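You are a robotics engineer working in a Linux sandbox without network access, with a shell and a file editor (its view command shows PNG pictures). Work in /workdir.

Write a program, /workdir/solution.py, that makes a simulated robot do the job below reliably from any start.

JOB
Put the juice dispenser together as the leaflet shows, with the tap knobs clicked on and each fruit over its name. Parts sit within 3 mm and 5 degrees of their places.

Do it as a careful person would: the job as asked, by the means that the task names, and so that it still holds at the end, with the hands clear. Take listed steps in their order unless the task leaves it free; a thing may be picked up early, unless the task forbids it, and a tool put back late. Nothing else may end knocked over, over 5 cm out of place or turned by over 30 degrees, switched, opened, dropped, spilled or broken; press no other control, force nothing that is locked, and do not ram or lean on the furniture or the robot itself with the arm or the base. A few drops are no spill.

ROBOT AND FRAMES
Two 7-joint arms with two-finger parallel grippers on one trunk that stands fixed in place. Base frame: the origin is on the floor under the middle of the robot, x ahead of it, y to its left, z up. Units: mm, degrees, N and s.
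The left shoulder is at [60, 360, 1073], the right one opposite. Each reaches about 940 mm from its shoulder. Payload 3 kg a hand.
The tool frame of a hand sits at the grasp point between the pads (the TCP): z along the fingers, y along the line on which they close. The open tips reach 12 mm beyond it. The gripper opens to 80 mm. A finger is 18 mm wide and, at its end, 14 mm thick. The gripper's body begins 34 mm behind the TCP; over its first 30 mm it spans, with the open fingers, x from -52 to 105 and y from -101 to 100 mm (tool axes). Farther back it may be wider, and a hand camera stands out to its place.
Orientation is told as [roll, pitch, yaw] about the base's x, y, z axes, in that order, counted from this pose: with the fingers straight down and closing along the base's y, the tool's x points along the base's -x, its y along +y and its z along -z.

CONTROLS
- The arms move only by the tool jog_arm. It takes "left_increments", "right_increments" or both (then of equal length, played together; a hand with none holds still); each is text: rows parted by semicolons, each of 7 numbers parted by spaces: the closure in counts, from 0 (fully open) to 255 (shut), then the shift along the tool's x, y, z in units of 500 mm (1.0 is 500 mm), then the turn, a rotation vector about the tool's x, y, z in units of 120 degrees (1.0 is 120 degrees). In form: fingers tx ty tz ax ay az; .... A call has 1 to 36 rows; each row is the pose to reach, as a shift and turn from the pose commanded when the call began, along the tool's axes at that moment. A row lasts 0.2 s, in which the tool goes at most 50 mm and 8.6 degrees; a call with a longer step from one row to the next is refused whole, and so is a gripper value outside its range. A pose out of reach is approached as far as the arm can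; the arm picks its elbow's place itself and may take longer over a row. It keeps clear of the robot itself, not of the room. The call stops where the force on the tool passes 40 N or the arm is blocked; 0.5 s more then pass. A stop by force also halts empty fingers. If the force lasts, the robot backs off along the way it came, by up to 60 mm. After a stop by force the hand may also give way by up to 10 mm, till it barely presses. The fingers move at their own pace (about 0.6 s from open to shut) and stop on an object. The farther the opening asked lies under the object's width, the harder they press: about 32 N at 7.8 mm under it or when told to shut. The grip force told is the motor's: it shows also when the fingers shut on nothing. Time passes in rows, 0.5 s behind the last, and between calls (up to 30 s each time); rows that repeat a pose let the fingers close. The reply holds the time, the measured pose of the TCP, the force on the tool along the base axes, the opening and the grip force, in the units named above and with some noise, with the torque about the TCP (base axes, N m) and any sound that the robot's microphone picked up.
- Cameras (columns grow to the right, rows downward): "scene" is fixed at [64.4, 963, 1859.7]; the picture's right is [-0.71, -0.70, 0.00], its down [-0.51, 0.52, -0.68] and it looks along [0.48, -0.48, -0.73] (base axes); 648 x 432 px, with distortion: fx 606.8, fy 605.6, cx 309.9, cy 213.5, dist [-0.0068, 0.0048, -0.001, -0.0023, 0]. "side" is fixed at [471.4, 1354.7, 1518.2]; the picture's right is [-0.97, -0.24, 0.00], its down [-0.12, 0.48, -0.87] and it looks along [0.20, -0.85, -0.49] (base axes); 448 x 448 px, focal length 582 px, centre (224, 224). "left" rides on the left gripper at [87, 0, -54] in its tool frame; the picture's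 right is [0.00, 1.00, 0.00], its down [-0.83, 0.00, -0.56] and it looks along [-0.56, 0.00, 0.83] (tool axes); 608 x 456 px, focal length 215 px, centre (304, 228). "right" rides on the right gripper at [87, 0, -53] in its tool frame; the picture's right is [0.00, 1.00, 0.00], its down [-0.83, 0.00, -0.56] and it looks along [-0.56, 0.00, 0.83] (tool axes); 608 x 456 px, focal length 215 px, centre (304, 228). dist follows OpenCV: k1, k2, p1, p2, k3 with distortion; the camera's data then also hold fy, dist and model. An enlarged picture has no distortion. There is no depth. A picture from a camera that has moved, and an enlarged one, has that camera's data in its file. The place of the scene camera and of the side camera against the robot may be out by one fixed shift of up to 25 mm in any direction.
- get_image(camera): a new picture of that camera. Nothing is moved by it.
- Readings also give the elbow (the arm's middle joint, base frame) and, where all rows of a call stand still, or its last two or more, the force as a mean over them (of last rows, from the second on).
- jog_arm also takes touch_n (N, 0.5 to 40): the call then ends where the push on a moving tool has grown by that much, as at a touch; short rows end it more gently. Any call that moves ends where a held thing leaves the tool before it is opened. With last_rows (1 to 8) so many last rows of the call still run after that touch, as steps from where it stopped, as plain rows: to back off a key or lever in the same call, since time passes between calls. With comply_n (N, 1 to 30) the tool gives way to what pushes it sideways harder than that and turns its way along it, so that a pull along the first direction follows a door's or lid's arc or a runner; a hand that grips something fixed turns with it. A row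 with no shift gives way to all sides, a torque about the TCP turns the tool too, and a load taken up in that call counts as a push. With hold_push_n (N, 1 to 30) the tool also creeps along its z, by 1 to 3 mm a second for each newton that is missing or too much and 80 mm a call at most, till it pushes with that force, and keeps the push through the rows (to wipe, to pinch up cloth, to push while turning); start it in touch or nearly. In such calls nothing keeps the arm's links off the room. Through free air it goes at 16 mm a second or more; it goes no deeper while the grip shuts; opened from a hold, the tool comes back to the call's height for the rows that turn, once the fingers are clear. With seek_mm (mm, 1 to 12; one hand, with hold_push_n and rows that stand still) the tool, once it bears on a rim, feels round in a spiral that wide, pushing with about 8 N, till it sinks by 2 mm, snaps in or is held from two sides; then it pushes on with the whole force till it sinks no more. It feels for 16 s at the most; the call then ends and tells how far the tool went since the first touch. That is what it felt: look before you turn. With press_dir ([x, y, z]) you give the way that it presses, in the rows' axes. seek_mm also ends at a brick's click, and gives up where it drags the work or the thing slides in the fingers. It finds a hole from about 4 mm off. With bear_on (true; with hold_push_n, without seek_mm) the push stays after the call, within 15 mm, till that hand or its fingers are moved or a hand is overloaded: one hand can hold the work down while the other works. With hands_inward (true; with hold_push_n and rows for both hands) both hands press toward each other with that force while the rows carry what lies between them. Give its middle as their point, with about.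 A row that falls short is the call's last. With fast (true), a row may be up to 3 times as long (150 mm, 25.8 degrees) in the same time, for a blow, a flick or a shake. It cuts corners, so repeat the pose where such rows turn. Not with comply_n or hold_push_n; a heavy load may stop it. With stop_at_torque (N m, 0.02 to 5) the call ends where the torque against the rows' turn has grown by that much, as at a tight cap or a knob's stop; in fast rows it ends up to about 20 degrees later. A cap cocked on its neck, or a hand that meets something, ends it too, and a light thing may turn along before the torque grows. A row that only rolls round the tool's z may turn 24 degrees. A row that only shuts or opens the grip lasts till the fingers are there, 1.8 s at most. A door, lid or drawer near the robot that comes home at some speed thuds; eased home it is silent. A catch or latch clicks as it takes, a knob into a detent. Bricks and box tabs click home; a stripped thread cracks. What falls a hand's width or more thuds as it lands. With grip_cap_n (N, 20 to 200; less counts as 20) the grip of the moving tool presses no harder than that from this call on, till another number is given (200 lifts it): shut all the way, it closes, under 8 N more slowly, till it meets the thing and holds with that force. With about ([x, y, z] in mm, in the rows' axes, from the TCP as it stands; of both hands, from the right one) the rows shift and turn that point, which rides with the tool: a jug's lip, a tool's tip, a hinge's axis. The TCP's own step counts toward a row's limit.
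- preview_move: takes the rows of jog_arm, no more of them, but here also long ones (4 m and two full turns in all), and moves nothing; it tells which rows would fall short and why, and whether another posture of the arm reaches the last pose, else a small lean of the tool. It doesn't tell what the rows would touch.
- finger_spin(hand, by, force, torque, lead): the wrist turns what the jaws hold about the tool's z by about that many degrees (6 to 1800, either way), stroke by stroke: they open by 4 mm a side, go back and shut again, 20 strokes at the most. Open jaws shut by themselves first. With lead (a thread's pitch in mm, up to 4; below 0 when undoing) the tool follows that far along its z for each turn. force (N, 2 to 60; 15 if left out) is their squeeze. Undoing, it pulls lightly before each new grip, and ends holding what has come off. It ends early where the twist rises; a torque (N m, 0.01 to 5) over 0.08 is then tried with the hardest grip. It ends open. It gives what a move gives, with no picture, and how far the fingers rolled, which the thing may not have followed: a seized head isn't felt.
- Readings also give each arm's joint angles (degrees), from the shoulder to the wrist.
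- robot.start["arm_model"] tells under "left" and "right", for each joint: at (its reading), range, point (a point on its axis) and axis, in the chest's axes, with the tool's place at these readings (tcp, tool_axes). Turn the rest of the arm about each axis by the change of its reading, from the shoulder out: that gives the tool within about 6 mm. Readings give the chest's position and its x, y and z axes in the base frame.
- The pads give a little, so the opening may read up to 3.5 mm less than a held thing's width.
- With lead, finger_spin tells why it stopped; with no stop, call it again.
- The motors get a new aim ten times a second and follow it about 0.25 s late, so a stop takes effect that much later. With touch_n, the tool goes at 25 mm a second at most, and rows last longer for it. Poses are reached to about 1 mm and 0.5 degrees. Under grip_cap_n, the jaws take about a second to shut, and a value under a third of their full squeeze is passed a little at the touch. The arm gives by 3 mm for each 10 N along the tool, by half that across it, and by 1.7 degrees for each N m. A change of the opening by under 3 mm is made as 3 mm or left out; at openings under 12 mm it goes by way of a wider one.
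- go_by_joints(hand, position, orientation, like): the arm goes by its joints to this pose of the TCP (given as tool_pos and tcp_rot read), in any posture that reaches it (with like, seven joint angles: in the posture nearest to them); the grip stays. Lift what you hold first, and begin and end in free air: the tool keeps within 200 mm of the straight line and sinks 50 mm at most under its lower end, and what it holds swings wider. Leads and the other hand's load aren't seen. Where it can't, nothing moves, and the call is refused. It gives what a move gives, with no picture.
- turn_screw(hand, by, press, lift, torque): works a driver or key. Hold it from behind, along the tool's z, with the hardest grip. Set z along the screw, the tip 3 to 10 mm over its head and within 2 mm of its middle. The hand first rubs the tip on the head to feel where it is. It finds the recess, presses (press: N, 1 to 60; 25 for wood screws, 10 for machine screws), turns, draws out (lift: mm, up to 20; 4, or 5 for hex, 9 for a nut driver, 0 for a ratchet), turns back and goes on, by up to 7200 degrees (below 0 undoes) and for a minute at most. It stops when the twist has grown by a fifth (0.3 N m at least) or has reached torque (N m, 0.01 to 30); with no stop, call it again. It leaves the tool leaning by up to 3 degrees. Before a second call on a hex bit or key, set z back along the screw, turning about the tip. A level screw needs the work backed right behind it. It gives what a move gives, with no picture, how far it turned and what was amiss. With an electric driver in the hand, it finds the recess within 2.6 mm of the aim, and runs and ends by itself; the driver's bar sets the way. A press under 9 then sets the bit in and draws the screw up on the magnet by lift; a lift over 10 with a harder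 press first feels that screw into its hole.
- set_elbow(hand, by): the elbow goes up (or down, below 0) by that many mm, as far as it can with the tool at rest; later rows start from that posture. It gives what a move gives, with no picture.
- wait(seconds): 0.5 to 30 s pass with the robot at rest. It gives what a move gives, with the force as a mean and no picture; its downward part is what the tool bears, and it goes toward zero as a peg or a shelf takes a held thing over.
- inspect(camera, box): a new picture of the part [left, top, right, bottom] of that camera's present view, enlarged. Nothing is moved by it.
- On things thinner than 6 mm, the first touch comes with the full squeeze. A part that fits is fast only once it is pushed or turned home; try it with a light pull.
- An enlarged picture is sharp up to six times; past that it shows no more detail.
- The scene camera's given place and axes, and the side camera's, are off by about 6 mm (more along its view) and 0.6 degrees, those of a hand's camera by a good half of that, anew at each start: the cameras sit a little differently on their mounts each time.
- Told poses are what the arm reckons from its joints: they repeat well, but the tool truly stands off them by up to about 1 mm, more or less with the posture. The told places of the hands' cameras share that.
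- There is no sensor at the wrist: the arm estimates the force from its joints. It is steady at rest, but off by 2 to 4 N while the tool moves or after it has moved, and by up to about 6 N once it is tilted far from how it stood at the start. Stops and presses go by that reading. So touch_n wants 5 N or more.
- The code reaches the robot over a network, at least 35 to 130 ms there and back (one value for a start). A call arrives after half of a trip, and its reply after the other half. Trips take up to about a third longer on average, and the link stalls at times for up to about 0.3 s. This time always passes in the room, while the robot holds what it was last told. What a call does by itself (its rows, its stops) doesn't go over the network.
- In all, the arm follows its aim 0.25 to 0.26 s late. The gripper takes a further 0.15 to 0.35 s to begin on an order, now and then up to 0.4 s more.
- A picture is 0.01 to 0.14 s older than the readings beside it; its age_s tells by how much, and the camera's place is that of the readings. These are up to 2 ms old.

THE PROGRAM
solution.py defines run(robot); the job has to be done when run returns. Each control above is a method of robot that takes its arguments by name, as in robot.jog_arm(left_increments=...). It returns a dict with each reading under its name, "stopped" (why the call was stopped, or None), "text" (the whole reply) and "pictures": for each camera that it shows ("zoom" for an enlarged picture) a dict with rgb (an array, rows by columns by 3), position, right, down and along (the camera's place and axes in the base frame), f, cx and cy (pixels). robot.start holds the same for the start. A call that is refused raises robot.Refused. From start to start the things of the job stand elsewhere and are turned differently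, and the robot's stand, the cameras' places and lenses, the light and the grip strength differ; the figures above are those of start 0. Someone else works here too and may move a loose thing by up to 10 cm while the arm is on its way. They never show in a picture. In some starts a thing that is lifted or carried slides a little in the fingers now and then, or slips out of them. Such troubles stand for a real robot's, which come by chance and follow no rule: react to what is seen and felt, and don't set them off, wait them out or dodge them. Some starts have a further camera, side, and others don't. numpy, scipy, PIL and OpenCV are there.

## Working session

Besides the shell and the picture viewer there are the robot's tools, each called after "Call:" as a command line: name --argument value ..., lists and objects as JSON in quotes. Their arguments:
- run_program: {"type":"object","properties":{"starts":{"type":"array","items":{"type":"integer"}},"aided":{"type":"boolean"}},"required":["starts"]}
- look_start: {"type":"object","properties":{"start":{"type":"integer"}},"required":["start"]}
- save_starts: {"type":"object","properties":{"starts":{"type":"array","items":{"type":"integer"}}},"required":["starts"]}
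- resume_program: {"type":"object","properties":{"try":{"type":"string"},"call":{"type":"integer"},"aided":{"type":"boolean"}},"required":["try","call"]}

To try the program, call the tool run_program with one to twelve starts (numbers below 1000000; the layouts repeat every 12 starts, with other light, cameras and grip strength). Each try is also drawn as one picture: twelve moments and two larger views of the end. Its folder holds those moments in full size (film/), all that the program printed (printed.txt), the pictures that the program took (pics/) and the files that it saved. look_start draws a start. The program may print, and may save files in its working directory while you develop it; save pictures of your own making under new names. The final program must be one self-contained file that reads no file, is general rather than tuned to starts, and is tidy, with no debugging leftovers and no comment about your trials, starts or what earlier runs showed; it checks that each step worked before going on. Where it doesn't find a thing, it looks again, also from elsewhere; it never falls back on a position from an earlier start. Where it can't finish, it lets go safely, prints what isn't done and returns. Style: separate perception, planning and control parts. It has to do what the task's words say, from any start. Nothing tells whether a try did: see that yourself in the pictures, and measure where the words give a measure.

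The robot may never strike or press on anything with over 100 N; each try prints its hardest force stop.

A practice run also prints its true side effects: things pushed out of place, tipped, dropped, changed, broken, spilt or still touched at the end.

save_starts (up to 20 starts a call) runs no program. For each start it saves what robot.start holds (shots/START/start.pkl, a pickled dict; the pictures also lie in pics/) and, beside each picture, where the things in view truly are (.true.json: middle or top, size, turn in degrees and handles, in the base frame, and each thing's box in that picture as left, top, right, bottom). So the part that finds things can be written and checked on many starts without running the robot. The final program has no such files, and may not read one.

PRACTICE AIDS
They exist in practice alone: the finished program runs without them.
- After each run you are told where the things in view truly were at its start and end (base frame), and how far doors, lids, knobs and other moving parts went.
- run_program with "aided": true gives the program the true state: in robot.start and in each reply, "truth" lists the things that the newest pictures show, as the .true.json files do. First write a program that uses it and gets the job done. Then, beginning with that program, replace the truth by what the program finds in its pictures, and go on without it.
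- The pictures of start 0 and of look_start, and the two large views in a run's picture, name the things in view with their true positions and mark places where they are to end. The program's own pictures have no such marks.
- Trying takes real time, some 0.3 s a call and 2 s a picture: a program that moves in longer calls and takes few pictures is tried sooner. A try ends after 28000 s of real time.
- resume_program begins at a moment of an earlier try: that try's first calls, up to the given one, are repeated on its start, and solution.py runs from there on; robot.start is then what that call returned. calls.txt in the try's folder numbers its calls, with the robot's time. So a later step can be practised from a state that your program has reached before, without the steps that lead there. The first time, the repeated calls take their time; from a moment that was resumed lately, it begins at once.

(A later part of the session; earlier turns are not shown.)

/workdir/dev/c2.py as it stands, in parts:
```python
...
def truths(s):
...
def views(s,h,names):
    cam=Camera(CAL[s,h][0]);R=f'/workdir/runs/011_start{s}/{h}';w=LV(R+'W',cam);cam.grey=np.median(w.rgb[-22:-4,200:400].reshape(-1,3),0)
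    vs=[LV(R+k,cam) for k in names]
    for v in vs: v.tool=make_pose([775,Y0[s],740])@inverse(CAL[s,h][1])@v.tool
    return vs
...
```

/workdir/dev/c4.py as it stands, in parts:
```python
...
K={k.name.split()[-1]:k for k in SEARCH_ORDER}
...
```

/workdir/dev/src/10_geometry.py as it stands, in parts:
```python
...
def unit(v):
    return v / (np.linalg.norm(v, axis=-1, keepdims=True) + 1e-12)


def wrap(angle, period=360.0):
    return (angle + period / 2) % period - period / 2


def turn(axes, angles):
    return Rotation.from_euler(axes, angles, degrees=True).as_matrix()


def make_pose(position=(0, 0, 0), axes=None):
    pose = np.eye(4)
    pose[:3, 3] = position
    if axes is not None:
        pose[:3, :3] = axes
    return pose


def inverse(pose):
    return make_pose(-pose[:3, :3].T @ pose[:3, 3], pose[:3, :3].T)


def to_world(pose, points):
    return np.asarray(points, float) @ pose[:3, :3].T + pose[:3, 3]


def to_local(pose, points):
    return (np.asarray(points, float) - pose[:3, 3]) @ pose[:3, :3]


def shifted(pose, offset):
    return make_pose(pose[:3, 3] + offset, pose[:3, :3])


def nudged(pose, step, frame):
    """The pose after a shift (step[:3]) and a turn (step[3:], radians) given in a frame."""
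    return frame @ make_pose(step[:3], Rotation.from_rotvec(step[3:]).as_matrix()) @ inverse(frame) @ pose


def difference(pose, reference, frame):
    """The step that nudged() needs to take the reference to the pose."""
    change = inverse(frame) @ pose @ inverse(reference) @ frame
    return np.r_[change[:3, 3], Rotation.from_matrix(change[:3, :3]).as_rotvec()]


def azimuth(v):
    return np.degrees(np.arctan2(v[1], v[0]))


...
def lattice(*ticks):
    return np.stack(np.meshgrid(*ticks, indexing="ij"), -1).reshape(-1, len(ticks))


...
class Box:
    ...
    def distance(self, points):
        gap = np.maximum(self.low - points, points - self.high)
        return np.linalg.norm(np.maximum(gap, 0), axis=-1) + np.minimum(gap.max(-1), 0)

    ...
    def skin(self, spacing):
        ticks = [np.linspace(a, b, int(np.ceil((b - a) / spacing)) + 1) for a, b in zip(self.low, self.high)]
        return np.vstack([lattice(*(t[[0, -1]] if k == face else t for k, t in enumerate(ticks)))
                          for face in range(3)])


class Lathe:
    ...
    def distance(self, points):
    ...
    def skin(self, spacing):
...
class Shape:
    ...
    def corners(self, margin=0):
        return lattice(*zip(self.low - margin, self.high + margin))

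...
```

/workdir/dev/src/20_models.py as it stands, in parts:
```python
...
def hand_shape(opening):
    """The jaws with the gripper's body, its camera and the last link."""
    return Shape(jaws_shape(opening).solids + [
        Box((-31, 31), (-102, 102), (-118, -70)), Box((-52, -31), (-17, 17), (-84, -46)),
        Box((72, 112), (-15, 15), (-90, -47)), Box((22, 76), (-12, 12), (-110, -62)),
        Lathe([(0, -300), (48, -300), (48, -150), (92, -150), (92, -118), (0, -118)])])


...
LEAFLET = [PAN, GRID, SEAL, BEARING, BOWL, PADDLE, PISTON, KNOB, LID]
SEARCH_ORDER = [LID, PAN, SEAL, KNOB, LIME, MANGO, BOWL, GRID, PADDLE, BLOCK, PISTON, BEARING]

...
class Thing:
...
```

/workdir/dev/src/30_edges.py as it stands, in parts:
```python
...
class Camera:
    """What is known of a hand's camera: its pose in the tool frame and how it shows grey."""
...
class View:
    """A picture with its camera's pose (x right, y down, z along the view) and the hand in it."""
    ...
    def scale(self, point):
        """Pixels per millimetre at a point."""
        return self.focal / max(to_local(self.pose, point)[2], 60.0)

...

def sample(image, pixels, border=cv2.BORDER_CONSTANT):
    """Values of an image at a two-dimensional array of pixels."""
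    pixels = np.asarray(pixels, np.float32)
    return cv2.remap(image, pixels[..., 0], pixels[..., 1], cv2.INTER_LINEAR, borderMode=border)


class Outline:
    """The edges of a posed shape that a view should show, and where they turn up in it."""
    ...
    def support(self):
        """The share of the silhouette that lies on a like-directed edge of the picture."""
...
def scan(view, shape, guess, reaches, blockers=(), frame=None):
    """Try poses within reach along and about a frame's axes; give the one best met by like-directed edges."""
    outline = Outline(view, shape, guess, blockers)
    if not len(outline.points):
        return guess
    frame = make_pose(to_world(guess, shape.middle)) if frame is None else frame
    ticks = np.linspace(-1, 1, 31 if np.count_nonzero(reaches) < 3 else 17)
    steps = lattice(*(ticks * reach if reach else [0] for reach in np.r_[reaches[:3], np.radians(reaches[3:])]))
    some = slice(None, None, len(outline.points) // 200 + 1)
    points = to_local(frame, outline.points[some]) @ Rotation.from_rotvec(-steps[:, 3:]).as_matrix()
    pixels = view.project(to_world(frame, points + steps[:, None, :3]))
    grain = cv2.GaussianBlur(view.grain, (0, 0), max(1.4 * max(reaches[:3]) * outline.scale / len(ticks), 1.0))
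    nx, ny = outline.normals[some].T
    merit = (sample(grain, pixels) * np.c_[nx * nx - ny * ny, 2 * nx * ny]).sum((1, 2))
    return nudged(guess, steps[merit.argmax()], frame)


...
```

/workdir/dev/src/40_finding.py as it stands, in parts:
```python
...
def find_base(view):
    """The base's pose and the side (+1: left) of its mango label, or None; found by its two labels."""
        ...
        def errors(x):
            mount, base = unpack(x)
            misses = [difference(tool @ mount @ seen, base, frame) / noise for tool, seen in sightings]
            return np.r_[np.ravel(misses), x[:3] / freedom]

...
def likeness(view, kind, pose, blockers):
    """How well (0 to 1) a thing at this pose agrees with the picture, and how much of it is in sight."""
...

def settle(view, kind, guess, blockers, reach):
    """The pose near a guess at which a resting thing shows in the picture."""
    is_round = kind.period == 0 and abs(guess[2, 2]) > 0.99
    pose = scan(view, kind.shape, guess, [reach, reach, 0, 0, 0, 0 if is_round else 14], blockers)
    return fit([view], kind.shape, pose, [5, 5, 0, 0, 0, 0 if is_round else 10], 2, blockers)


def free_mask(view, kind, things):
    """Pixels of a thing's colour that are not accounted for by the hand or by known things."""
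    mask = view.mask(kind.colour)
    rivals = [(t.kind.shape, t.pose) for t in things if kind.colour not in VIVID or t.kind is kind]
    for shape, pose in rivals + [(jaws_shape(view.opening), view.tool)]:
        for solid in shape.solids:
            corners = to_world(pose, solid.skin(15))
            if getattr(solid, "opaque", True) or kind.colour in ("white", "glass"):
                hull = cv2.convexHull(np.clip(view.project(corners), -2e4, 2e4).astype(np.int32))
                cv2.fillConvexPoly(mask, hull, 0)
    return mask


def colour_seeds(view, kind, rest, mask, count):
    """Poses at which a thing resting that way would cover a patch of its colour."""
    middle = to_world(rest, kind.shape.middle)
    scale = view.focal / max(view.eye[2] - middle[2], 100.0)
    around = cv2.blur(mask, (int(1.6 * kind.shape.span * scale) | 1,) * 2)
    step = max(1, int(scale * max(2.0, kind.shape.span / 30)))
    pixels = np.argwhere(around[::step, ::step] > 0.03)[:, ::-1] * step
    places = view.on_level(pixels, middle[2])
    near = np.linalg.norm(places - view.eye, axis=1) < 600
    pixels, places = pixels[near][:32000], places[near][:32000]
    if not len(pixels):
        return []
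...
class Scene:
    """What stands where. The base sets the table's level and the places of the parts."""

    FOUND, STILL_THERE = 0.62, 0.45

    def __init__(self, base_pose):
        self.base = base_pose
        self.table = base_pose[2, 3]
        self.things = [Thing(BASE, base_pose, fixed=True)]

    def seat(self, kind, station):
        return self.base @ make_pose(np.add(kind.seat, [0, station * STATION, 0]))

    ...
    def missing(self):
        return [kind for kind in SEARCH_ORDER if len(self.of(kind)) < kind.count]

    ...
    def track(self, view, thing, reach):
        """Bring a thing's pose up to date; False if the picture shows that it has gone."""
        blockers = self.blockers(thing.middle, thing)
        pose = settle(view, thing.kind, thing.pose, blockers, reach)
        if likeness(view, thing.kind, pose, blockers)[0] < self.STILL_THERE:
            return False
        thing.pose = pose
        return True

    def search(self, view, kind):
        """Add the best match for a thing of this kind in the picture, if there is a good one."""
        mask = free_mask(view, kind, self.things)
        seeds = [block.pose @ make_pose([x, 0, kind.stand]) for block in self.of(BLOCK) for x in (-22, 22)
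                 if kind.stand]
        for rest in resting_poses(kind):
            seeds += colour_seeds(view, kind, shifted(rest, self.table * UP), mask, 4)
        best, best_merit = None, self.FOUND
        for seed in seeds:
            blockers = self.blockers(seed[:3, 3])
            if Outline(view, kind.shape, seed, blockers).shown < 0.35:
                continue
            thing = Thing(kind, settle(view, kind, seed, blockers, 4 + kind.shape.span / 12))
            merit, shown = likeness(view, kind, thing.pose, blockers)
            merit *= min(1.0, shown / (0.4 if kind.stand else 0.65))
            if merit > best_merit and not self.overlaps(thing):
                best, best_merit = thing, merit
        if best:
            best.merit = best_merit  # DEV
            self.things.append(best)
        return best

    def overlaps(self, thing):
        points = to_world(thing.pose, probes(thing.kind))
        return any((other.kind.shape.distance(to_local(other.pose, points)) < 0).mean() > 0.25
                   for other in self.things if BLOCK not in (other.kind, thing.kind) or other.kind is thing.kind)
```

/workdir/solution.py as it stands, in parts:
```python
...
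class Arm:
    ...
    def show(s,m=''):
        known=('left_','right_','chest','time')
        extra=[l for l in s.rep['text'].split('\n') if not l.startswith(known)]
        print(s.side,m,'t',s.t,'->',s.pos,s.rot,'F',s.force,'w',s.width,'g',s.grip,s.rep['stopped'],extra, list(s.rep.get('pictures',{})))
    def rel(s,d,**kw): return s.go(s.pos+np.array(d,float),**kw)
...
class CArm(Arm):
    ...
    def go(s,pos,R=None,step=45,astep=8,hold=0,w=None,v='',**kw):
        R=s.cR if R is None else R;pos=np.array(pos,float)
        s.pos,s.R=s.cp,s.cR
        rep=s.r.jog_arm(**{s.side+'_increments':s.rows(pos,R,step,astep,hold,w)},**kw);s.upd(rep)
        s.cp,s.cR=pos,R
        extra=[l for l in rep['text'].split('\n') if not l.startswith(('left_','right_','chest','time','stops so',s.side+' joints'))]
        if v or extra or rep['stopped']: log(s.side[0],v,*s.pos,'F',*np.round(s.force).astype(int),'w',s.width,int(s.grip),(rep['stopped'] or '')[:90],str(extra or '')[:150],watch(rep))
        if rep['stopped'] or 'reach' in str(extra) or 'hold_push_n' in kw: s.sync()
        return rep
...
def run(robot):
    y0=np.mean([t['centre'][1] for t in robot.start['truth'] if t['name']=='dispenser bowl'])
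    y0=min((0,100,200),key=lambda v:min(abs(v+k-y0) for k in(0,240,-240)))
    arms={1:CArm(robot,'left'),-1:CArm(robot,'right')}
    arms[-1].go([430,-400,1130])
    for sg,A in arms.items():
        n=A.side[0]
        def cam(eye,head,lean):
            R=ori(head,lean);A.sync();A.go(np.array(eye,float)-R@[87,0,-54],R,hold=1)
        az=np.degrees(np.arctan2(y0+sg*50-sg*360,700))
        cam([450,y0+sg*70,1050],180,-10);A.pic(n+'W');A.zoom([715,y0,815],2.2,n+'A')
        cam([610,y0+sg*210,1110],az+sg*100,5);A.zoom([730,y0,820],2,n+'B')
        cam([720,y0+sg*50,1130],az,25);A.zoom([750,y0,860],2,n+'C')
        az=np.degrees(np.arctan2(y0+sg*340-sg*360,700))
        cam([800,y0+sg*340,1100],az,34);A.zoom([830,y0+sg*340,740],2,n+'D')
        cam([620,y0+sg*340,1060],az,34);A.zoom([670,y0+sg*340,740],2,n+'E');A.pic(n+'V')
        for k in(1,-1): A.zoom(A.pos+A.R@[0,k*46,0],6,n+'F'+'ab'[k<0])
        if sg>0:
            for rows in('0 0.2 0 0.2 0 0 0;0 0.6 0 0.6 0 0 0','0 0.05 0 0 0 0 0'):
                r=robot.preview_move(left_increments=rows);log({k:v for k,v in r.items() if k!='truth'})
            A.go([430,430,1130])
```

```bash
cd /workdir && cat > dev/ed.py <<'EOF'
import glob
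def F(k): return glob.glob(f'/workdir/dev/src/{k}*.py')[0]
def sub(k,a,b):
    s=open(F(k)).read();assert s.count(a)==1,(k,a,s.count(a));open(F(k),'w').write(s.replace(a,b))
def between(k,a,b,new):
    s=open(F(k)).read();assert s.count(a)==1,(k,a,s.count(a));i=s.index(a);j=s.index(b,i+1) if b else len(s);open(F(k),'w').write(s[:i]+new+s[j:])
EOF
cat > dev/src/50_planning.py <<'EOF'
# ======================================================================================
# Planning. A stance is the tool's x, y, z, heading, lean and roll: the camera lies toward the
# heading, and the fingers lean that way. The heading is not wrapped, as the wrist has stops.
# ======================================================================================

FLIP = np.diag([1.0, -1.0, -1.0])
LEANS = (-20, -10, 0, 12, 24, 34, 42, 50)
HEADING_STEP = 15
JAW_PLAY = 7.0
EASY_STRETCH, FULL_STRETCH = 660.0, 708.0


def shoulder(side):
    return np.array([60.0, 360.0 * side, 1073.0])


def tool_pose(stance):
    return make_pose(stance[:3], turn("ZYX", [stance[3], -stance[4], stance[5]]) @ FLIP)


def stance_of(pose, side):
    heading, pitch, roll = Rotation.from_matrix(pose[:3, :3] @ FLIP).as_euler("ZYX", degrees=True)
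    midway = azimuth(pose[:3, 3] - shoulder(side)) + 135 * side
    return np.r_[pose[:3, 3], midway + wrap(heading - midway), -pitch, roll]


def raised(stance, height):
    return stance + [0, 0, height, 0, 0, 0]


def wrist_of(pose, side):
    """Where the wrist joint is, and the way from the last link's axis to it."""
    along = pose[:3, 2]
    link = pose[:3, 3] - 207 * along
    way = unit(np.cross(along, np.cross(shoulder(side) - link, along)))
    return link + 88 * way, way


def stretch(stance, side):
    return np.linalg.norm(wrist_of(tool_pose(stance), side)[0] - shoulder(side))


def strain(stance, side):
    """How awkward a stance is for an arm; infinite if it is out of reach."""
    pose = tool_pose(stance)
    wrist, way = wrist_of(pose, side)
    length = np.linalg.norm(wrist - shoulder(side))
    heading = side * (stance[3] - azimuth(stance[:3] - shoulder(side)))
    twist = heading - 180 + wrap(side * azimuth(way @ pose[:3, :3]) - heading + 180)
    if length > FULL_STRETCH or not -198 < twist < 108 or abs(stance[4]) > 65 or abs(stance[5]) > 25:
        return np.inf
    sideways = stance[4] * np.sin(np.radians(heading))
    return (max(length - EASY_STRETCH, 0) / 25) ** 2 + (sideways / 30) ** 2 + (max(abs(twist + 45) - 140, 0) / 12) ** 2


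def drawn_in(stance, side, limit):
    """The stance moved toward the shoulder until the arm is stretched no farther than the limit."""
    stance = np.array(stance, float)
    while stretch(stance, side) > limit:
        stance[:2] += 5 * unit(shoulder(side)[:2] - stance[:2])
    return stance


def lookout(eye, heading, lean, side):
    """The stance that puts the hand's camera at the eye point, or as near to it as is easy."""
    stance = np.r_[0, 0, 0, heading, lean, 0]
    return drawn_in(np.r_[eye - to_world(tool_pose(stance), NOMINAL_MOUNT[:3, 3]), stance[3:]], side, 690)


def rest_stance(stance, side):
    return np.array([480, 450 * side, 1120, side * np.clip(side * stance[3], 20, 200), 10, 0])


def jaw_opening(kind):
    return min(max(kind.width + 2 * JAW_PLAY, 22), FULL_OPENING)


@lru_cache(maxsize=None)
def hand_points(opening):
    return np.vstack([solid.skin(4 if solid.high[2] > -30 else 7 if solid.high[2] > -65 else 14)
                      for solid in hand_shape(opening).solids])


class Relief:
    """The heights of all that stands on the table: what a hand must clear on its way up and down."""

    CELL, CELLS = 1.5, 1100
    ROOM_COSTS = ((18, 0.0), (10, 0.4), (6, 1.2), (3, 3.0), (1, 7.0))
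    TRAVEL_ROOM, WRIST_RADIUS = 24, 66

    def __init__(self, scene, without=None):
        self.corner = scene.base[:2, 3] - self.CELL * self.CELLS / 2
        self.heights = np.full((self.CELLS, self.CELLS), scene.table, np.float32)
        for thing in scene.things:
            if thing is not without:
                points = to_world(thing.pose, thing.kind.shape.skin(1.4))
                np.maximum.at(self.heights, self.cells(points), points[:, 2])
        self.widened = {}

    def cells(self, points):
        return tuple(np.clip((points[:, :2] - self.corner) / self.CELL + 0.5, 0, self.CELLS - 1).astype(int).T)

    def depth(self, points, room):
        """How far the points must rise to clear everything within room mm beside them."""
        if room not in self.widened:
            disc = cv2.getStructuringElement(cv2.MORPH_ELLIPSE, (2 * round(room / self.CELL) + 1,) * 2)
            self.widened[room] = cv2.dilate(self.heights, disc)
        return (self.widened[room][self.cells(points)] - points[:, 2]).max()

    def wrist_depth(self, pose, side):
        return self.depth(wrist_of(pose, side)[0][None], self.WRIST_RADIUS) + self.WRIST_RADIUS

    def crowding(self, pose, opening):
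        """The cost of a tight passage straight down to this tool pose; infinite if there is none."""
        local = hand_points(opening)
        points, body = to_world(pose, local), local[:, 2:] < -20
        for room, cost in self.ROOM_COSTS:
            if self.depth(points - UP * body * min(room - 1, 5), room) < 0.3:
                return cost
        return np.inf

    def route(self, start, end, side, points):
        """Stances that take the points, given in the tool frame, up, across and down again."""
        count = int(max(np.linalg.norm(end[:2] - start[:2]) / 30, np.linalg.norm(end[3:] - start[3:]) / 7.5)) + 2
        limit = max(685, stretch(start, side), stretch(end, side))
        stances = np.array([drawn_in(stance, side, limit) for stance in np.linspace(start, end, count)])
        poses = [tool_pose(stance) for stance in stances]
        rise = [max(self.depth(to_world(pose, points), self.TRAVEL_ROOM) + 18, 0) for pose in poses]
        levels = np.pad(stances[:, 2] + rise, 1, mode="edge")
        levels = np.max([levels[:-2], levels[1:-1], levels[2:]], axis=0)
        stances[:, 2] = np.minimum(np.maximum.accumulate(levels), np.maximum.accumulate(levels[::-1])[::-1])
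        return [*stances, end]


def is_upright(pose):
    return abs(pose[2, 2]) > 0.97


def grasps(kind, pose):
    """Tool poses at which the jaws, closing level, can take a thing that rests at this pose."""
    if not is_upright(pose):
        headings = azimuth(pose[:3, 2]) + np.array([0, 180])
    elif kind.period and not kind.rim:
        headings = azimuth(pose[:3, 0]) + np.arange(0, 360, kind.period)
    else:
        headings = np.arange(0, 360, HEADING_STEP)
    for heading, lean, aside in itertools.product(headings, LEANS, {kind.rim, -kind.rim}):
        axes = tool_pose([0, 0, 0, heading, lean, 0])[:3, :3]
        above_tips = PAD_HALF_WIDTH * (abs(axes[2, 0]) + abs(axes[2, 2]))
        pads = to_world(pose, [0, 0, kind.tip + above_tips]) + aside * axes[:, 1]
        yield make_pose(pads - PAD_MIDDLE * axes[:, 2], axes)


def placings(kind, grip, seat):
    """Tool poses that bring a part, held at the pose grip in the tool frame, to its seat."""
    start = 0 if kind.period else -azimuth((seat @ inverse(grip))[:3, 1])
    for yaw in start + np.arange(0, 360, kind.period or HEADING_STEP):
        yield seat @ make_pose(axes=turn("z", yaw)) @ inverse(grip)


@dataclass
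class Move:
    side: int
    pick: np.ndarray
    place: np.ndarray
    cost: float


class Planner:
    """Chooses how to take one thing and how to put it down."""

    def __init__(self, scene, thing):
        self.kind, self.relief = thing.kind, Relief(scene, without=thing)
        self.costs = {}

    def rate(self, pose, side):
        """The stance for a tool pose and its cost, reckoning with the hover above it too."""
        key = side, *np.round(pose[:3, 3]), *np.round(pose[:3, :2] * 50).ravel()
        if key not in self.costs:
            stance = stance_of(pose, side)
            cost = max(strain(stance, side), strain(raised(stance, 110), side))
            if cost < np.inf:
                cost += self.relief.crowding(pose, jaw_opening(self.kind))
                cost += max(self.relief.wrist_depth(pose, side), 0) / 3
            self.costs[key] = stance, cost
        return self.costs[key]

    def best_placing(self, grip, seat, side, heading):
        options = [self.rate(pose, side) for pose in placings(self.kind, grip, seat)]
        return min(((stance, cost + ((stance[3] - heading) / 110) ** 2) for stance, cost in options),
                   key=lambda option: option[1])

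    def moves(self, pose, seat):
        """The ways to take the thing from this pose to the seat, best first."""
        moves = []
        palm = hand_points(0)[hand_points(0)[:, 2] <= -34]
        for tool in grasps(self.kind, pose):
            if self.kind.shape.distance(to_local(pose, to_world(tool, palm))).min() < 3:
                continue
            for side in (1, -1):
                pick, cost = self.rate(tool, side)
                if cost < np.inf:
                    place, further = self.best_placing(inverse(tool) @ pose, seat, side, pick[3])
                    crossing = max(-side * pick[1], -side * place[1], 0) / 80
                    moves.append(Move(side, pick, place, cost + further + crossing + ((pick[4] - 22) / 40) ** 2))
        return sorted((move for move in moves if move.cost < np.inf), key=lambda move: move.cost)
EOF
cat > dev/src/60_control.py <<'EOF'
# ======================================================================================
# Control
# ======================================================================================


class Trouble(Exception):
    """A step did not work; the job takes stock and tries it again."""


class Dropped(Trouble):
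    """The part is no longer between the fingers."""


class Arm:
    """One arm with its gripper and camera. The correction takes its told poses into the scene's frame."""

    STIFFNESS = 1.7
    ROWS_PER_CALL = 22

    def __init__(self, robot, name, side):
        self.robot, self.name, self.side = robot, name, side
        self.camera, self.correction = Camera(), np.eye(4)
        self.opening = FULL_OPENING
        self.read(robot.start)
        self.aim = self.pose

    def read(self, reply):
        axes = turn("xyz", reply[f"{self.name}_tcp_rot"]) @ np.diag([-1.0, 1.0, -1.0])
        self.told = make_pose(reply[f"{self.name}_tool_pos"], axes)
        self.force = np.array(reply[f"{self.name}_ft_force"], float)
        self.width = reply[f"{self.name}_width"]

    @property
    def pose(self):
        return self.correction @ self.told

    @property
    def stance(self):
        return stance_of(self.pose, self.side)

    def rows(self, poses, origin):
        steps = [difference(pose, origin, origin) for pose in poses]
        closure = 255 * (1 - self.opening / FULL_OPENING)
        rows = [np.r_[closure, step[:3] / 500, np.degrees(step[3:]) / 120] for step in steps]
        return {f"{self.name}_increments": ";".join(" ".join(f"{x:.6f}" for x in row) for row in rows)}

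    def jog(self, poses, **options):
        """Play one row for each pose; give the reply."""
        reply = self.robot.jog_arm(**self.rows(poses, self.aim), **options)
        self.read(reply)
        self.aim = self.pose if reply["stopped"] else poses[-1]
        if "left the tool" in (reply["stopped"] or ""):
            raise Dropped("it slipped out of the fingers")
        return reply

    def can_reach(self, stances):
        path = np.vstack([np.linspace(a, b, 4)[1:] for a, b in zip([self.stance, *stances], stances)])
        return "fall short" not in self.robot.preview_move(**self.rows(map(tool_pose, path), self.pose))["text"]

    def follow(self, stances, pace=40):
        """Move through free air by way of the stances, at up to pace mm a row."""
        path = [self.stance]
        path[0][3] = stances[0][3] + wrap(path[0][3] - stances[0][3])
        for stance in stances:
            change = np.abs(stance - path[-1])
            count = int(max(np.linalg.norm(change[:3]) / pace, (np.hypot(*change[3:5]) + change[5]) / 7.8)) + 1
            path.extend(np.linspace(path[-1], stance, count + 1)[1:])
        self.aim = self.pose
        for first in range(1, len(path), self.ROWS_PER_CALL):
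            stopped = self.jog([tool_pose(stance) for stance in path[first:first + self.ROWS_PER_CALL]])["stopped"]
            if stopped:
                raise Trouble(f"the {self.name} arm was stopped: {stopped}")

    def go(self, stance, pace=25):
        """Move straight to a stance and take out what the arm falls short of it."""
        for _ in range(3):
            miss = difference(self.pose, tool_pose(stance), self.pose)
            if np.linalg.norm(miss[:3]) < 0.45 and np.linalg.norm(miss[3:]) < np.radians(0.3):
                return
            self.follow([stance, stance], pace)
        if np.linalg.norm(self.stance[:3] - stance[:3]) > 2.5:
            raise Trouble(f"the {self.name} arm does not reach there")

    def shift(self, offset, pace, **options):
        """Move the aim by an offset, keeping whatever push the tool already has."""
        count = int(np.linalg.norm(offset) / pace) + 1
        shares = [*np.arange(1, count + 1) / count, 1, 1]
        return self.jog([shifted(self.aim, share * np.asarray(offset)) for share in shares], **options)

    def lower(self, level, pace=5):
        """Go down to a level, or until the tool touches something; give the height that is left."""
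        self.shift((level - self.aim[2, 3]) * UP, pace, touch_n=7)
        return self.pose[2, 3] - level

    def press(self, level, force, at_rest):
        """Push down toward a level until the force is reached, yielding sideways; True if something snapped."""
        for _ in range(30):
            push = self.force - at_rest
            log("    push", np.round(self.pose[:3, 3] - level * UP, 1), np.round(push), self.width)  # DEV
            if push[2] >= force - 1 or self.pose[2, 3] < level - 5:
                break
            aside = 0.15 * (push[:2] - np.clip(push[:2], -3, 3))
            reply = self.shift([*aside, -np.clip((force - push[2]) / self.STIFFNESS, 1, 5)], 2.6)
            if "snap" in reply["text"] or "click" in reply["text"]:
                return True
            if reply["stopped"]:
                break
        return False

    def relax(self):
        """Take the push off the tool where it stands."""
        self.shift(self.pose[:3, 3] - self.aim[:3, 3], 8)

    def set_jaws(self, opening):
        self.opening = opening
        self.jog([self.aim] * 3)

    def look(self, points=None):
        """A view from the hand's camera: all of it, or enlarged around the points."""
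        if points is None:
            picture = self.robot.get_image(camera=self.name)["pictures"][self.name]
        else:
            box = zoom_box(to_local(self.pose @ self.camera.mount, points))
            picture = self.robot.inspect(camera=self.name, box=box)["pictures"]["zoom"]
        view = View(picture, self.camera, self.told[:3, 3], self.width)
        view.tool = self.correction @ view.tool
        note_view(view)  # DEV
        return view
EOF
cat > dev/src/70_job.py <<'EOF'
# ======================================================================================
# The job
# ======================================================================================


class Job:
    ATTEMPTS = 6
    HIGH_HOVER, LOW_HOVER, SEAT_HOVER = 160.0, 25.0, 22.0
    SEATED = 1.8

    def __init__(self, robot):
        self.robot = robot
        self.arms = {1: Arm(robot, "left", 1), -1: Arm(robot, "right", -1)}
        self.scene = None
        self.held = None
        self.steps = []

    def run(self):
        mango_side = self.get_bearings()
        self.steps = [(kind, station) for kind in LEAFLET for station in (1, -1)]
        self.steps += [(MANGO, mango_side), (LIME, -mango_side)]
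        self.survey()
        while self.steps:
            self.do_step(*self.steps[0])
            self.steps.pop(0)
        for arm in self.arms.values():
            self.park(arm)

    # Getting about

    def travel(self, arm, stance):
        """Bring a hand, with what it holds, over everything to a stance."""
        if self.scene is None:
            return arm.follow([arm.stance, stance])
        points = hand_points(round(arm.width))
        if self.held:
            points = np.vstack([points, to_world(self.held.pose, self.held.kind.shape.skin(6))])
        arm.follow(Relief(self.scene).route(arm.stance, stance, arm.side, points), 32 if self.held else 45)

    def park(self, arm):
        stance = rest_stance(arm.stance, arm.side)
        if np.linalg.norm(arm.stance[:3] - stance[:3]) > 20:
            self.travel(arm, stance)

    def use(self, side):
        """The arm of that side, with the other one out of its way."""
        self.park(self.arms[-side])
        return self.arms[side]

    # Looking round

    def get_bearings(self):
        """Find the base and calibrate both hands on it; give the side of the mango label."""
        guess, mango_side = self.look_for_base()
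        bases = {side: self.calibrate(self.use(side), guess) for side in self.arms}
        self.scene = Scene(nudged(bases[1], difference(bases[-1], bases[1], bases[1]) / 2, bases[1]))
        for side, arm in self.arms.items():
            arm.correction = self.scene.base @ inverse(bases[side])
            log("base", side, bases[side][:3, 3], round(azimuth(bases[side][:3, 0]), 2), arm.camera.grey)  # DEV
        return mango_side

    def look_for_base(self):
        for side, y in ((1, 170), (-1, -120), (1, 420), (-1, -380)):
            arm = self.use(side)
            self.travel(arm, lookout([450, y, 1080], 180 * side, -10, side))
            found = find_base(arm.look())
            if found:
                return found
        raise Trouble("the dispenser's base is nowhere to be seen")

    def calibrate(self, arm, guess):
        side = arm.side
        outward = azimuth(to_world(guess, [0, 50 * side, 0]) - shoulder(side))
        lookouts = [([-325, 70 * side, 310], 180 * side, -10), ([-165, 210 * side, 370], outward + 100 * side, 5),
                    ([-55, 50 * side, 390], outward, 25)]
        for _ in lookouts:
            base_views, pad_views = [], []
            for eye, heading, lean in lookouts:
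                stance = lookout(to_world(guess, eye), heading, lean, side)
                arm.follow([arm.stance, stance, stance])
                base_views.append(arm.look(to_world(guess, BASE.shape.skin(40))))
                pad_views = pad_views or [arm.look(to_world(arm.pose, [[0, y, 0]])) for y in (46, -46)]
            base = calibrate(arm.camera, base_views, pad_views, guess)
            if base is not None:
                return base
            log("calibration failed")  # DEV
            lookouts = lookouts[1:] + lookouts[:1]
        raise Trouble(f"the {arm.name} camera does not show the base clearly")

    def survey(self, near=None):
        """Look down on the table, place by place, until every part is accounted for."""
        spots = [to_world(self.scene.base, [x, side * y, 0]) for ring in SURVEY_SPOTS for side in (-1, 1)
                 for x, y in ring]
        if near is not None:
            spots = [np.r_[near[:2], self.scene.table]] + sorted(spots, key=lambda spot: np.linalg.norm(spot - near))
        for spot in spots:
            if not self.scene.missing():
                break
            arm = self.use(1 if spot[1] > 0 else -1)
            stance = lookout(spot + 350 * UP, azimuth(spot - shoulder(arm.side)), 34, arm.side)
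            self.travel(arm, stance)
            self.scene.refresh(arm.look(spot + lattice([-150, 150], [-210, 210], [0])))
            log("survey", np.round(spot), "missing", [kind.name for kind in self.scene.missing()])  # DEV

    # One step of the leaflet

    def do_step(self, kind, station):
        seat = self.scene.seat(kind, station)
        for _ in range(self.ATTEMPTS):
            log("=====", kind.name, station)  # DEV
            try:
                arm = self.fetch(kind, station, seat)
                self.insert(arm, seat)
                return self.let_go(arm, seat)
            except (Trouble, self.robot.Refused) as trouble:
                print(f"{kind.name}: {trouble}")
                log("TROUBLE", trouble)  # DEV
                self.recover()
        raise Trouble(f"the {kind.name} would not go into its place")

    def choose(self, kind, station, seat):
        """The loose part to take and the move for it."""
        loose = [thing for thing in self.scene.of(kind) if not thing.fixed]
        for thing in sorted(loose, key=lambda thing: -station * thing.pose[1, 3]):
            for move in Planner(self.scene, thing).moves(thing.pose, seat)[:12]:
                stances = [raised(move.pick, 120), move.pick, raised(move.pick, 120), raised(move.place, 60), move.place]
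                log("move", move.side, np.round(move.pick), np.round(move.place), round(move.cost, 1))  # DEV
                if self.arms[move.side].can_reach(stances):
                    return thing, move
        raise Trouble("no hand can take it to its place" if loose else "it is nowhere to be seen")

    def fetch(self, kind, station, seat):
        """Take up a loose part, looking again from high and from low above it; give the arm that holds it."""
        thing, move = self.choose(kind, station, seat)
        arm, planned = self.use(move.side), thing.pose
        arm.opening = jaw_opening(kind)
        self.travel(arm, raised(move.pick, max(self.scene.table + self.HIGH_HOVER - move.pick[2], 70)))
        if self.scene.refresh(arm.look(thing.middle + lattice([-130, 130], [-130, 130], [0])), search=False):
            raise Trouble("things have been moved")
        top = to_world(thing.pose, kind.shape.skin(6))[:, 2].max()
        hover = top + self.LOW_HOVER - move.pick[2] + PAD_TIP
        arm.go(raised(move.pick, hover))
        if not self.scene.track(arm.look(to_world(thing.pose, kind.shape.corners(12))), thing, 6):
            self.scene.forget(thing)
            raise Trouble("it is no longer where it was")
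        pick = stance_of(thing.pose @ inverse(planned) @ tool_pose(move.pick), arm.side)
        log("  track", brief(thing.pose, planned), truth_error(kind, thing.pose))  # DEV
        arm.go(raised(pick, hover - self.LOW_HOVER + 8))
        if arm.lower(pick[2]) > 2.5:
            raise Trouble("the fingers met something on the way down")
        arm.set_jaws(kind.width - 6 if kind.soft else 0)
        log("  grip", arm.width, np.round(arm.stance - pick, 1))  # DEV
        if not kind.soft and abs(arm.width - kind.width) > min(3.5, kind.width / 2):
            raise Trouble("the fingers did not close on it")
        self.held = Thing(kind, centred(kind, inverse(arm.pose) @ thing.pose))
        self.scene.things.remove(thing)
        arm.follow([raised(arm.stance, 42 if kind.stand else 20)], 11)
        return arm

    def check_grip(self, arm):
        """Measure how the part sits in the fingers."""
        held = self.held
        view = arm.look(to_world(arm.pose @ held.pose, held.kind.shape.corners(8)))
        grip = find_in_hand(view, held.kind, held.pose)
        if grip is None:
            raise Dropped("it does not show between the fingers")
        log("  in hand", brief(grip, held.pose), truth_error(held.kind, arm.pose @ grip))  # DEV
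        held.pose = grip

    def insert(self, arm, seat):
        """Bring the held part over its seat, line it up by sight and push it home."""
        kind = self.held.kind
        planner = Planner(self.scene, self.held)

        def placing(target):
            stance, cost = planner.best_placing(self.held.pose, seat, arm.side, arm.stance[3])
            if cost == np.inf:
                raise Trouble("it sits too badly in the fingers")
            exact = min(placings(kind, self.held.pose, target), key=lambda p: np.abs(p - tool_pose(stance))[:3, :3].sum())
            return stance_of(exact, arm.side)

        self.travel(arm, raised(placing(seat), min(kind.entry + self.SEAT_HOVER, 200)))
        for nudge in ((0, 0), (0, 0), (1.3, 0), (-1.3, 0), (0, 1.3), (0, -1.3)):
            self.check_grip(arm)
            view = arm.look(seat[:3, 3] + lattice([-100, 100], [-100, 100], [0]))
            self.drift = self.scene.drift(view, kind, seat, (kind.shape, arm.pose @ self.held.pose))
            log("  drift", brief(self.drift @ seat, seat))  # DEV
            goal = placing(shifted(self.drift @ seat, [*nudge, 0]))
            arm.go(raised(goal, kind.entry + 4), 12)
            log("  above", truth_error(kind, shifted(seat, (kind.entry + 4) * UP), fresh=arm))  # DEV
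            if self.push_home(arm, kind, goal[2]):
                return
            arm.follow([raised(goal, kind.entry + self.SEAT_HOVER)], 8)
        raise Trouble("it does not go in")

    def push_home(self, arm, kind, level):
        at_rest = arm.force
        if kind.soft:
            arm.lower(level + kind.entry - 5, 3)
            arm.set_jaws(0)
        else:
            arm.lower(level, 3)
        snapped = arm.press(level, kind.press, at_rest)
        gap = arm.pose[2, 3] - level
        if kind.tight and not snapped and (gap > self.SEATED or kind is KNOB):
            snapped = arm.press(level, min(1.5 * kind.press, 36), at_rest)
            gap = arm.pose[2, 3] - level
        log("  gap", round(gap, 1), snapped)  # DEV
        arm.relax()
        return snapped if kind is KNOB else gap < self.SEATED

    def let_go(self, arm, seat):
        """Release the part, rise and see that it sits in its place."""
        kind = self.held.kind
        pose = arm.pose @ self.held.pose
        arm.set_jaws(jaw_opening(kind))
        self.held = None
        arm.follow([raised(arm.stance, 15), raised(arm.stance, 60)], 16)
        view = arm.look(to_world(seat, kind.shape.corners(15)))
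        blockers = self.scene.blockers(seat[:3, 3])
        seen = fit([view], kind.shape, pose, [2, 2, 1, 2, 2, 2 if kind.period else 0], 2, blockers)
        log("  left", brief(seen, pose), np.round(likeness(view, kind, seen, blockers), 2), truth_error(kind, seat))  # DEV
        self.scene.things.append(Thing(kind, seat, fixed=True))

    def recover(self):
        """Free the hand, rise, and find out where things are now."""
        arm = max(self.arms.values(), key=lambda a: np.linalg.norm(a.stance[:3] - rest_stance(a.stance, a.side)[:3]))
        if self.held:
            log("HELD", truth_error(self.held.kind, arm.pose @ self.held.pose, fresh=arm))  # DEV
        self.held = None
        arm.set_jaws(min(max(arm.width + 2 * JAW_PLAY, arm.opening), FULL_OPENING))
        arm.follow([raised(arm.stance, 40)], 15)
        self.survey(near=arm.stance[:3])


def run(robot):
    robot = Recorder(robot)  # DEV
    job = Job(robot)
    robot.job = job  # DEV
    try:
        job.run()
    except (Trouble, robot.Refused) as trouble:
        print(f"Stopped: {trouble}.")
        print("Not done:", ", ".join(kind.name for kind, _ in job.steps) or "everything")
EOF
cat > dev/src/90_dev.py <<'EOF'
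import pickle, time
np.set_printoptions(precision=2, suppress=True, linewidth=190)
REC = None


def log(*a):
    if REC:
        print(f"{REC.t:6.0f}", *a, file=REC.file)


def brief(pose, ref):
    d = difference(pose, ref, make_pose(ref[:3, 3]))
    return "d" + str(np.round(d[:3], 1)) + " r" + str(np.round(np.degrees(d[3:]), 1))


def truth_error(kind, pose, fresh=None):
    """truth minus pose"""
    key = {"lime": "topper", "mango": "topper"}.get(kind.name, kind.name.split()[-1])
    pts = to_world(pose, kind.shape.skin(3.))
    mid = to_world(pose, kind.shape.middle)
    c = [t for t in (REC.truth or []) if t["name"].endswith(key)]
    if not c:
        return ""
    t = min(c, key=lambda t: np.linalg.norm(np.array(t["centre"]) - mid))
    if np.linalg.norm(np.array(t["centre"])[:2] - mid[:2]) > 120 and key in ("topper", "piston"):
        return ""
    return f"| truth {np.round(np.r_[t['centre'][:2] - mid[:2], t['foot_top_z'][0] - pts[:, 2].min()], 1)} tilt {t['tilt']} yaw {t['yaw']}"


def note_view(view):
    if not REC:
        return
    j = REC.job
    d = dict(tool=view.tool, mount=view.camera.mount, grey=view.camera.grey, opening=view.opening, picture=REC.picture,
             things=[(t.kind.name, t.pose, t.fixed) for t in j.scene.things] if j.scene else [],
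             held=(j.held.kind.name, j.held.pose) if j.held else None, truth=REC.truth)
    pickle.dump(d, REC.views)
    REC.views.flush()
    log("  #", REC.count)
    REC.count += 1


class Recorder:
    def __init__(self, robot):
        global REC
        REC = self
        self.robot, self.start, self.Refused = robot, robot.start, robot.Refused
        self.file = open("log.txt", "w", buffering=1)
        self.views = open("views.pkl", "wb")
        self.t, self.count, self.truth = 0, 0, None

    def __getattr__(self, name):
        def call(**kw):
            r = getattr(self.robot, name)(**kw)
            self.t = r.get("time", self.t)
            self.truth = r.get("truth") or self.truth
            for k, p in (r.get("pictures") or {}).items():
                self.picture = dict(p, rgb=cv2.imencode(".png", p["rgb"])[1])
            if name == "jog_arm":
                extra = [l for l in r["text"].split("\n") if not l.startswith(("left_", "right_", "chest", "time", "stops so", "left joints", "right joints"))]
                if extra or r["stopped"]:
                    log("    !", str(r["stopped"])[:100], str(extra)[:200])
            if name == "preview_move" and "fall short" in r["text"]:
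                log("    preview:", r["text"][:260].replace("\n", " "))
            return r
        return call
EOF
cat > build.py <<'EOF'
import glob,sys
final=len(sys.argv)>1 and sys.argv[1]=='final'
parts=[open(f).read().strip('\n') for f in sorted(glob.glob('/workdir/dev/src/*.py')) if not(final and '90_' in f)]
s='\n\n\n'.join(parts)+'\n'
if final: s=''.join(l for l in s.splitlines(True) if '# DEV' not in l)
for f in sys.argv[1:]:
    if f.endswith('.py'): s+='\n\n'+open(f).read()
open('/workdir/solution.py','w').write(s);compile(s,'solution.py','exec');print(s.count('\n'),'lines')
EOF
python3 - <<'EOF'
exec(open('/workdir/dev/ed.py').read())
sub('30','ticks = np.linspace(-1, 1, 31 if np.count_nonzero(reaches) < 3 else 17)','ticks = np.linspace(-1, 1, (361, 31, 17)[np.count_nonzero(reaches) - 1])')
sub('30','def sample(image','''def zoom_box(points):
    """The box in a hand camera's picture that takes in these points of the camera's frame."""
    size = np.array([608.0, 456.0])
    pixels = np.clip(size / 2 + 215 * points[:, :2] / np.maximum(points[:, 2:], 1), 0, size)
    half = size / 2 * np.clip(1.06 * (np.ptp(pixels, axis=0) / size).max(), 1 / 6, 1)
    middle = np.clip((pixels.min(0) + pixels.max(0)) / 2, half, size - half)
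    return [int(round(x)) for x in (*(middle - half), *(middle + half))]


def sample(image''')
between('40','def settle(','def free_mask','''def settle(view, kind, guess, blockers, reach):
    """The pose near a guess at which a resting thing shows in the picture."""
    turnable = kind.period > 0 or not is_upright(guess)
    frame = make_pose(to_world(guess, [0, 0, kind.shape.middle[2]]))
    pose = scan(view, kind.shape, guess, [reach, reach, 0, 0, 0, 14 * turnable], blockers, frame)
    if kind.period == 360:
        pose = scan(view, kind.shape, pose, [0, 0, 0, 0, 0, 180], blockers, pose)
    return fit([view], kind.shape, pose, [5, 5, 0, 0, 0, 10 * turnable], 2, blockers)


def centred(kind, grip):
    """A part's pose in the tool frame once the closing jaws have pushed it to their middle."""
    aside = to_world(grip, [0, 0, kind.tip + PAD_HALF_WIDTH])[1]
    return shifted(grip, [0, np.sign(aside) * kind.rim - aside, 0])


def find_in_hand(view, kind, grip):
    """The held part's pose in the tool frame, or None; it can slide and turn between the pads."""
    frame = view.tool @ make_pose([0, 0, PAD_MIDDLE])
    expected = view.tool @ grip
    kept = fit([view], kind.shape, expected, [0.5, 0.2, 0.5, 0.5, 1, 0.5], 1.5, frame=frame)
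    slid = scan(view, kind.shape, expected, [8, 0, 8, 0, 16, 0], frame=frame)
    slid = fit([view], kind.shape, slid, [3, 0.2, 3, 0.5, 5, 0.5], 1.5, frame=frame)
    kept_support, slid_support = (Outline(view, kind.shape, pose).support() for pose in (kept, slid))
    log("  support", round(kept_support, 2), round(slid_support, 2), brief(slid, expected))  # DEV
    if max(kept_support, slid_support) < 0.25:
        return None
    return inverse(view.tool) @ (slid if slid_support > kept_support + 0.1 else kept)


''')
sub('40','''    def search(self, view, kind):''','''    def forget(self, thing):
        self.things.remove(thing)

    def refresh(self, view, search=True):
        """Check the loose things in a picture and look for missing ones; True if any has moved."""
        moved = False
        for thing in [thing for thing in self.things if not thing.fixed]:
            before, blockers = thing.pose, self.blockers(thing.middle, thing)
            if view.scale(thing.middle) < 1 or Outline(view, thing.kind.shape, before, blockers).shown < 0.7:
                continue
            if not self.track(view, thing, 5):
                log("  gone", thing.kind.name, thing.middle)  # DEV
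                self.forget(thing)
                moved = True
            elif np.linalg.norm(thing.pose[:3, 3] - before[:3, 3]) > 4:
                log("  shifted", thing.kind.name, brief(thing.pose, before))  # DEV
                moved = True
            else:
                thing.pose = before
        if search or moved:
            for kind in self.missing():
                self.search(view, kind)
        return moved

    def drift(self, view, kind, seat, held):
        """How the surroundings of a seat show shifted in a view, through the arm's own small errors."""
        blockers = self.blockers(seat[:3, 3], self.things[0]) + [held]
        base = fit([view], BASE.shape, self.base, [1.5, 1.5, 1, 0, 0, 0.3], 2.5, blockers, seat)
        drift = base @ inverse(self.base)
        log("  base drift", brief(drift @ seat, seat), round(Outline(view, BASE.shape, base, blockers).support(), 2))  # DEV
        carriers = [thing for thing in self.of(CARRIERS.get(kind)) if thing.fixed]
        if not carriers:
            return drift
        carrier = min(carriers, key=lambda thing: np.linalg.norm(thing.middle - seat[:3, 3]))
        blockers = self.blockers(seat[:3, 3], carrier) + [held]
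        pose = fit([view], carrier.kind.shape, drift @ carrier.pose, [1, 1, 0, 0, 0, 0], 2, blockers, seat)
        return pose @ inverse(carrier.pose)

    def search(self, view, kind):''')
sub('40','best, best_merit = None, self.FOUND','best, best_merit = None, self.FOUND.get(kind, 0.62)')
sub('40','    FOUND, STILL_THERE = 0.62, 0.45\n','    FOUND = {BEARING: 0.8, PADDLE: 0.56}\n    STILL_THERE = 0.42\n')
sub('40','''        if likeness(view, thing.kind, pose, blockers)[0] < self.STILL_THERE:''','''        log("    likeness", thing.kind.name, np.round(likeness(view, thing.kind, pose, blockers), 2), brief(pose, thing.pose))  # DEV
        if likeness(view, thing.kind, pose, blockers)[0] < self.STILL_THERE:''')
between('40','    def overlaps',None,'''    def overlaps(self, thing):
        """Whether a thing would stand in the room that another one takes up."""
        for other in self.things:
            middle = to_local(other.pose, thing.middle)
            in_block = BLOCK in (other.kind, thing.kind) and (other.kind.stand or thing.kind.stand)
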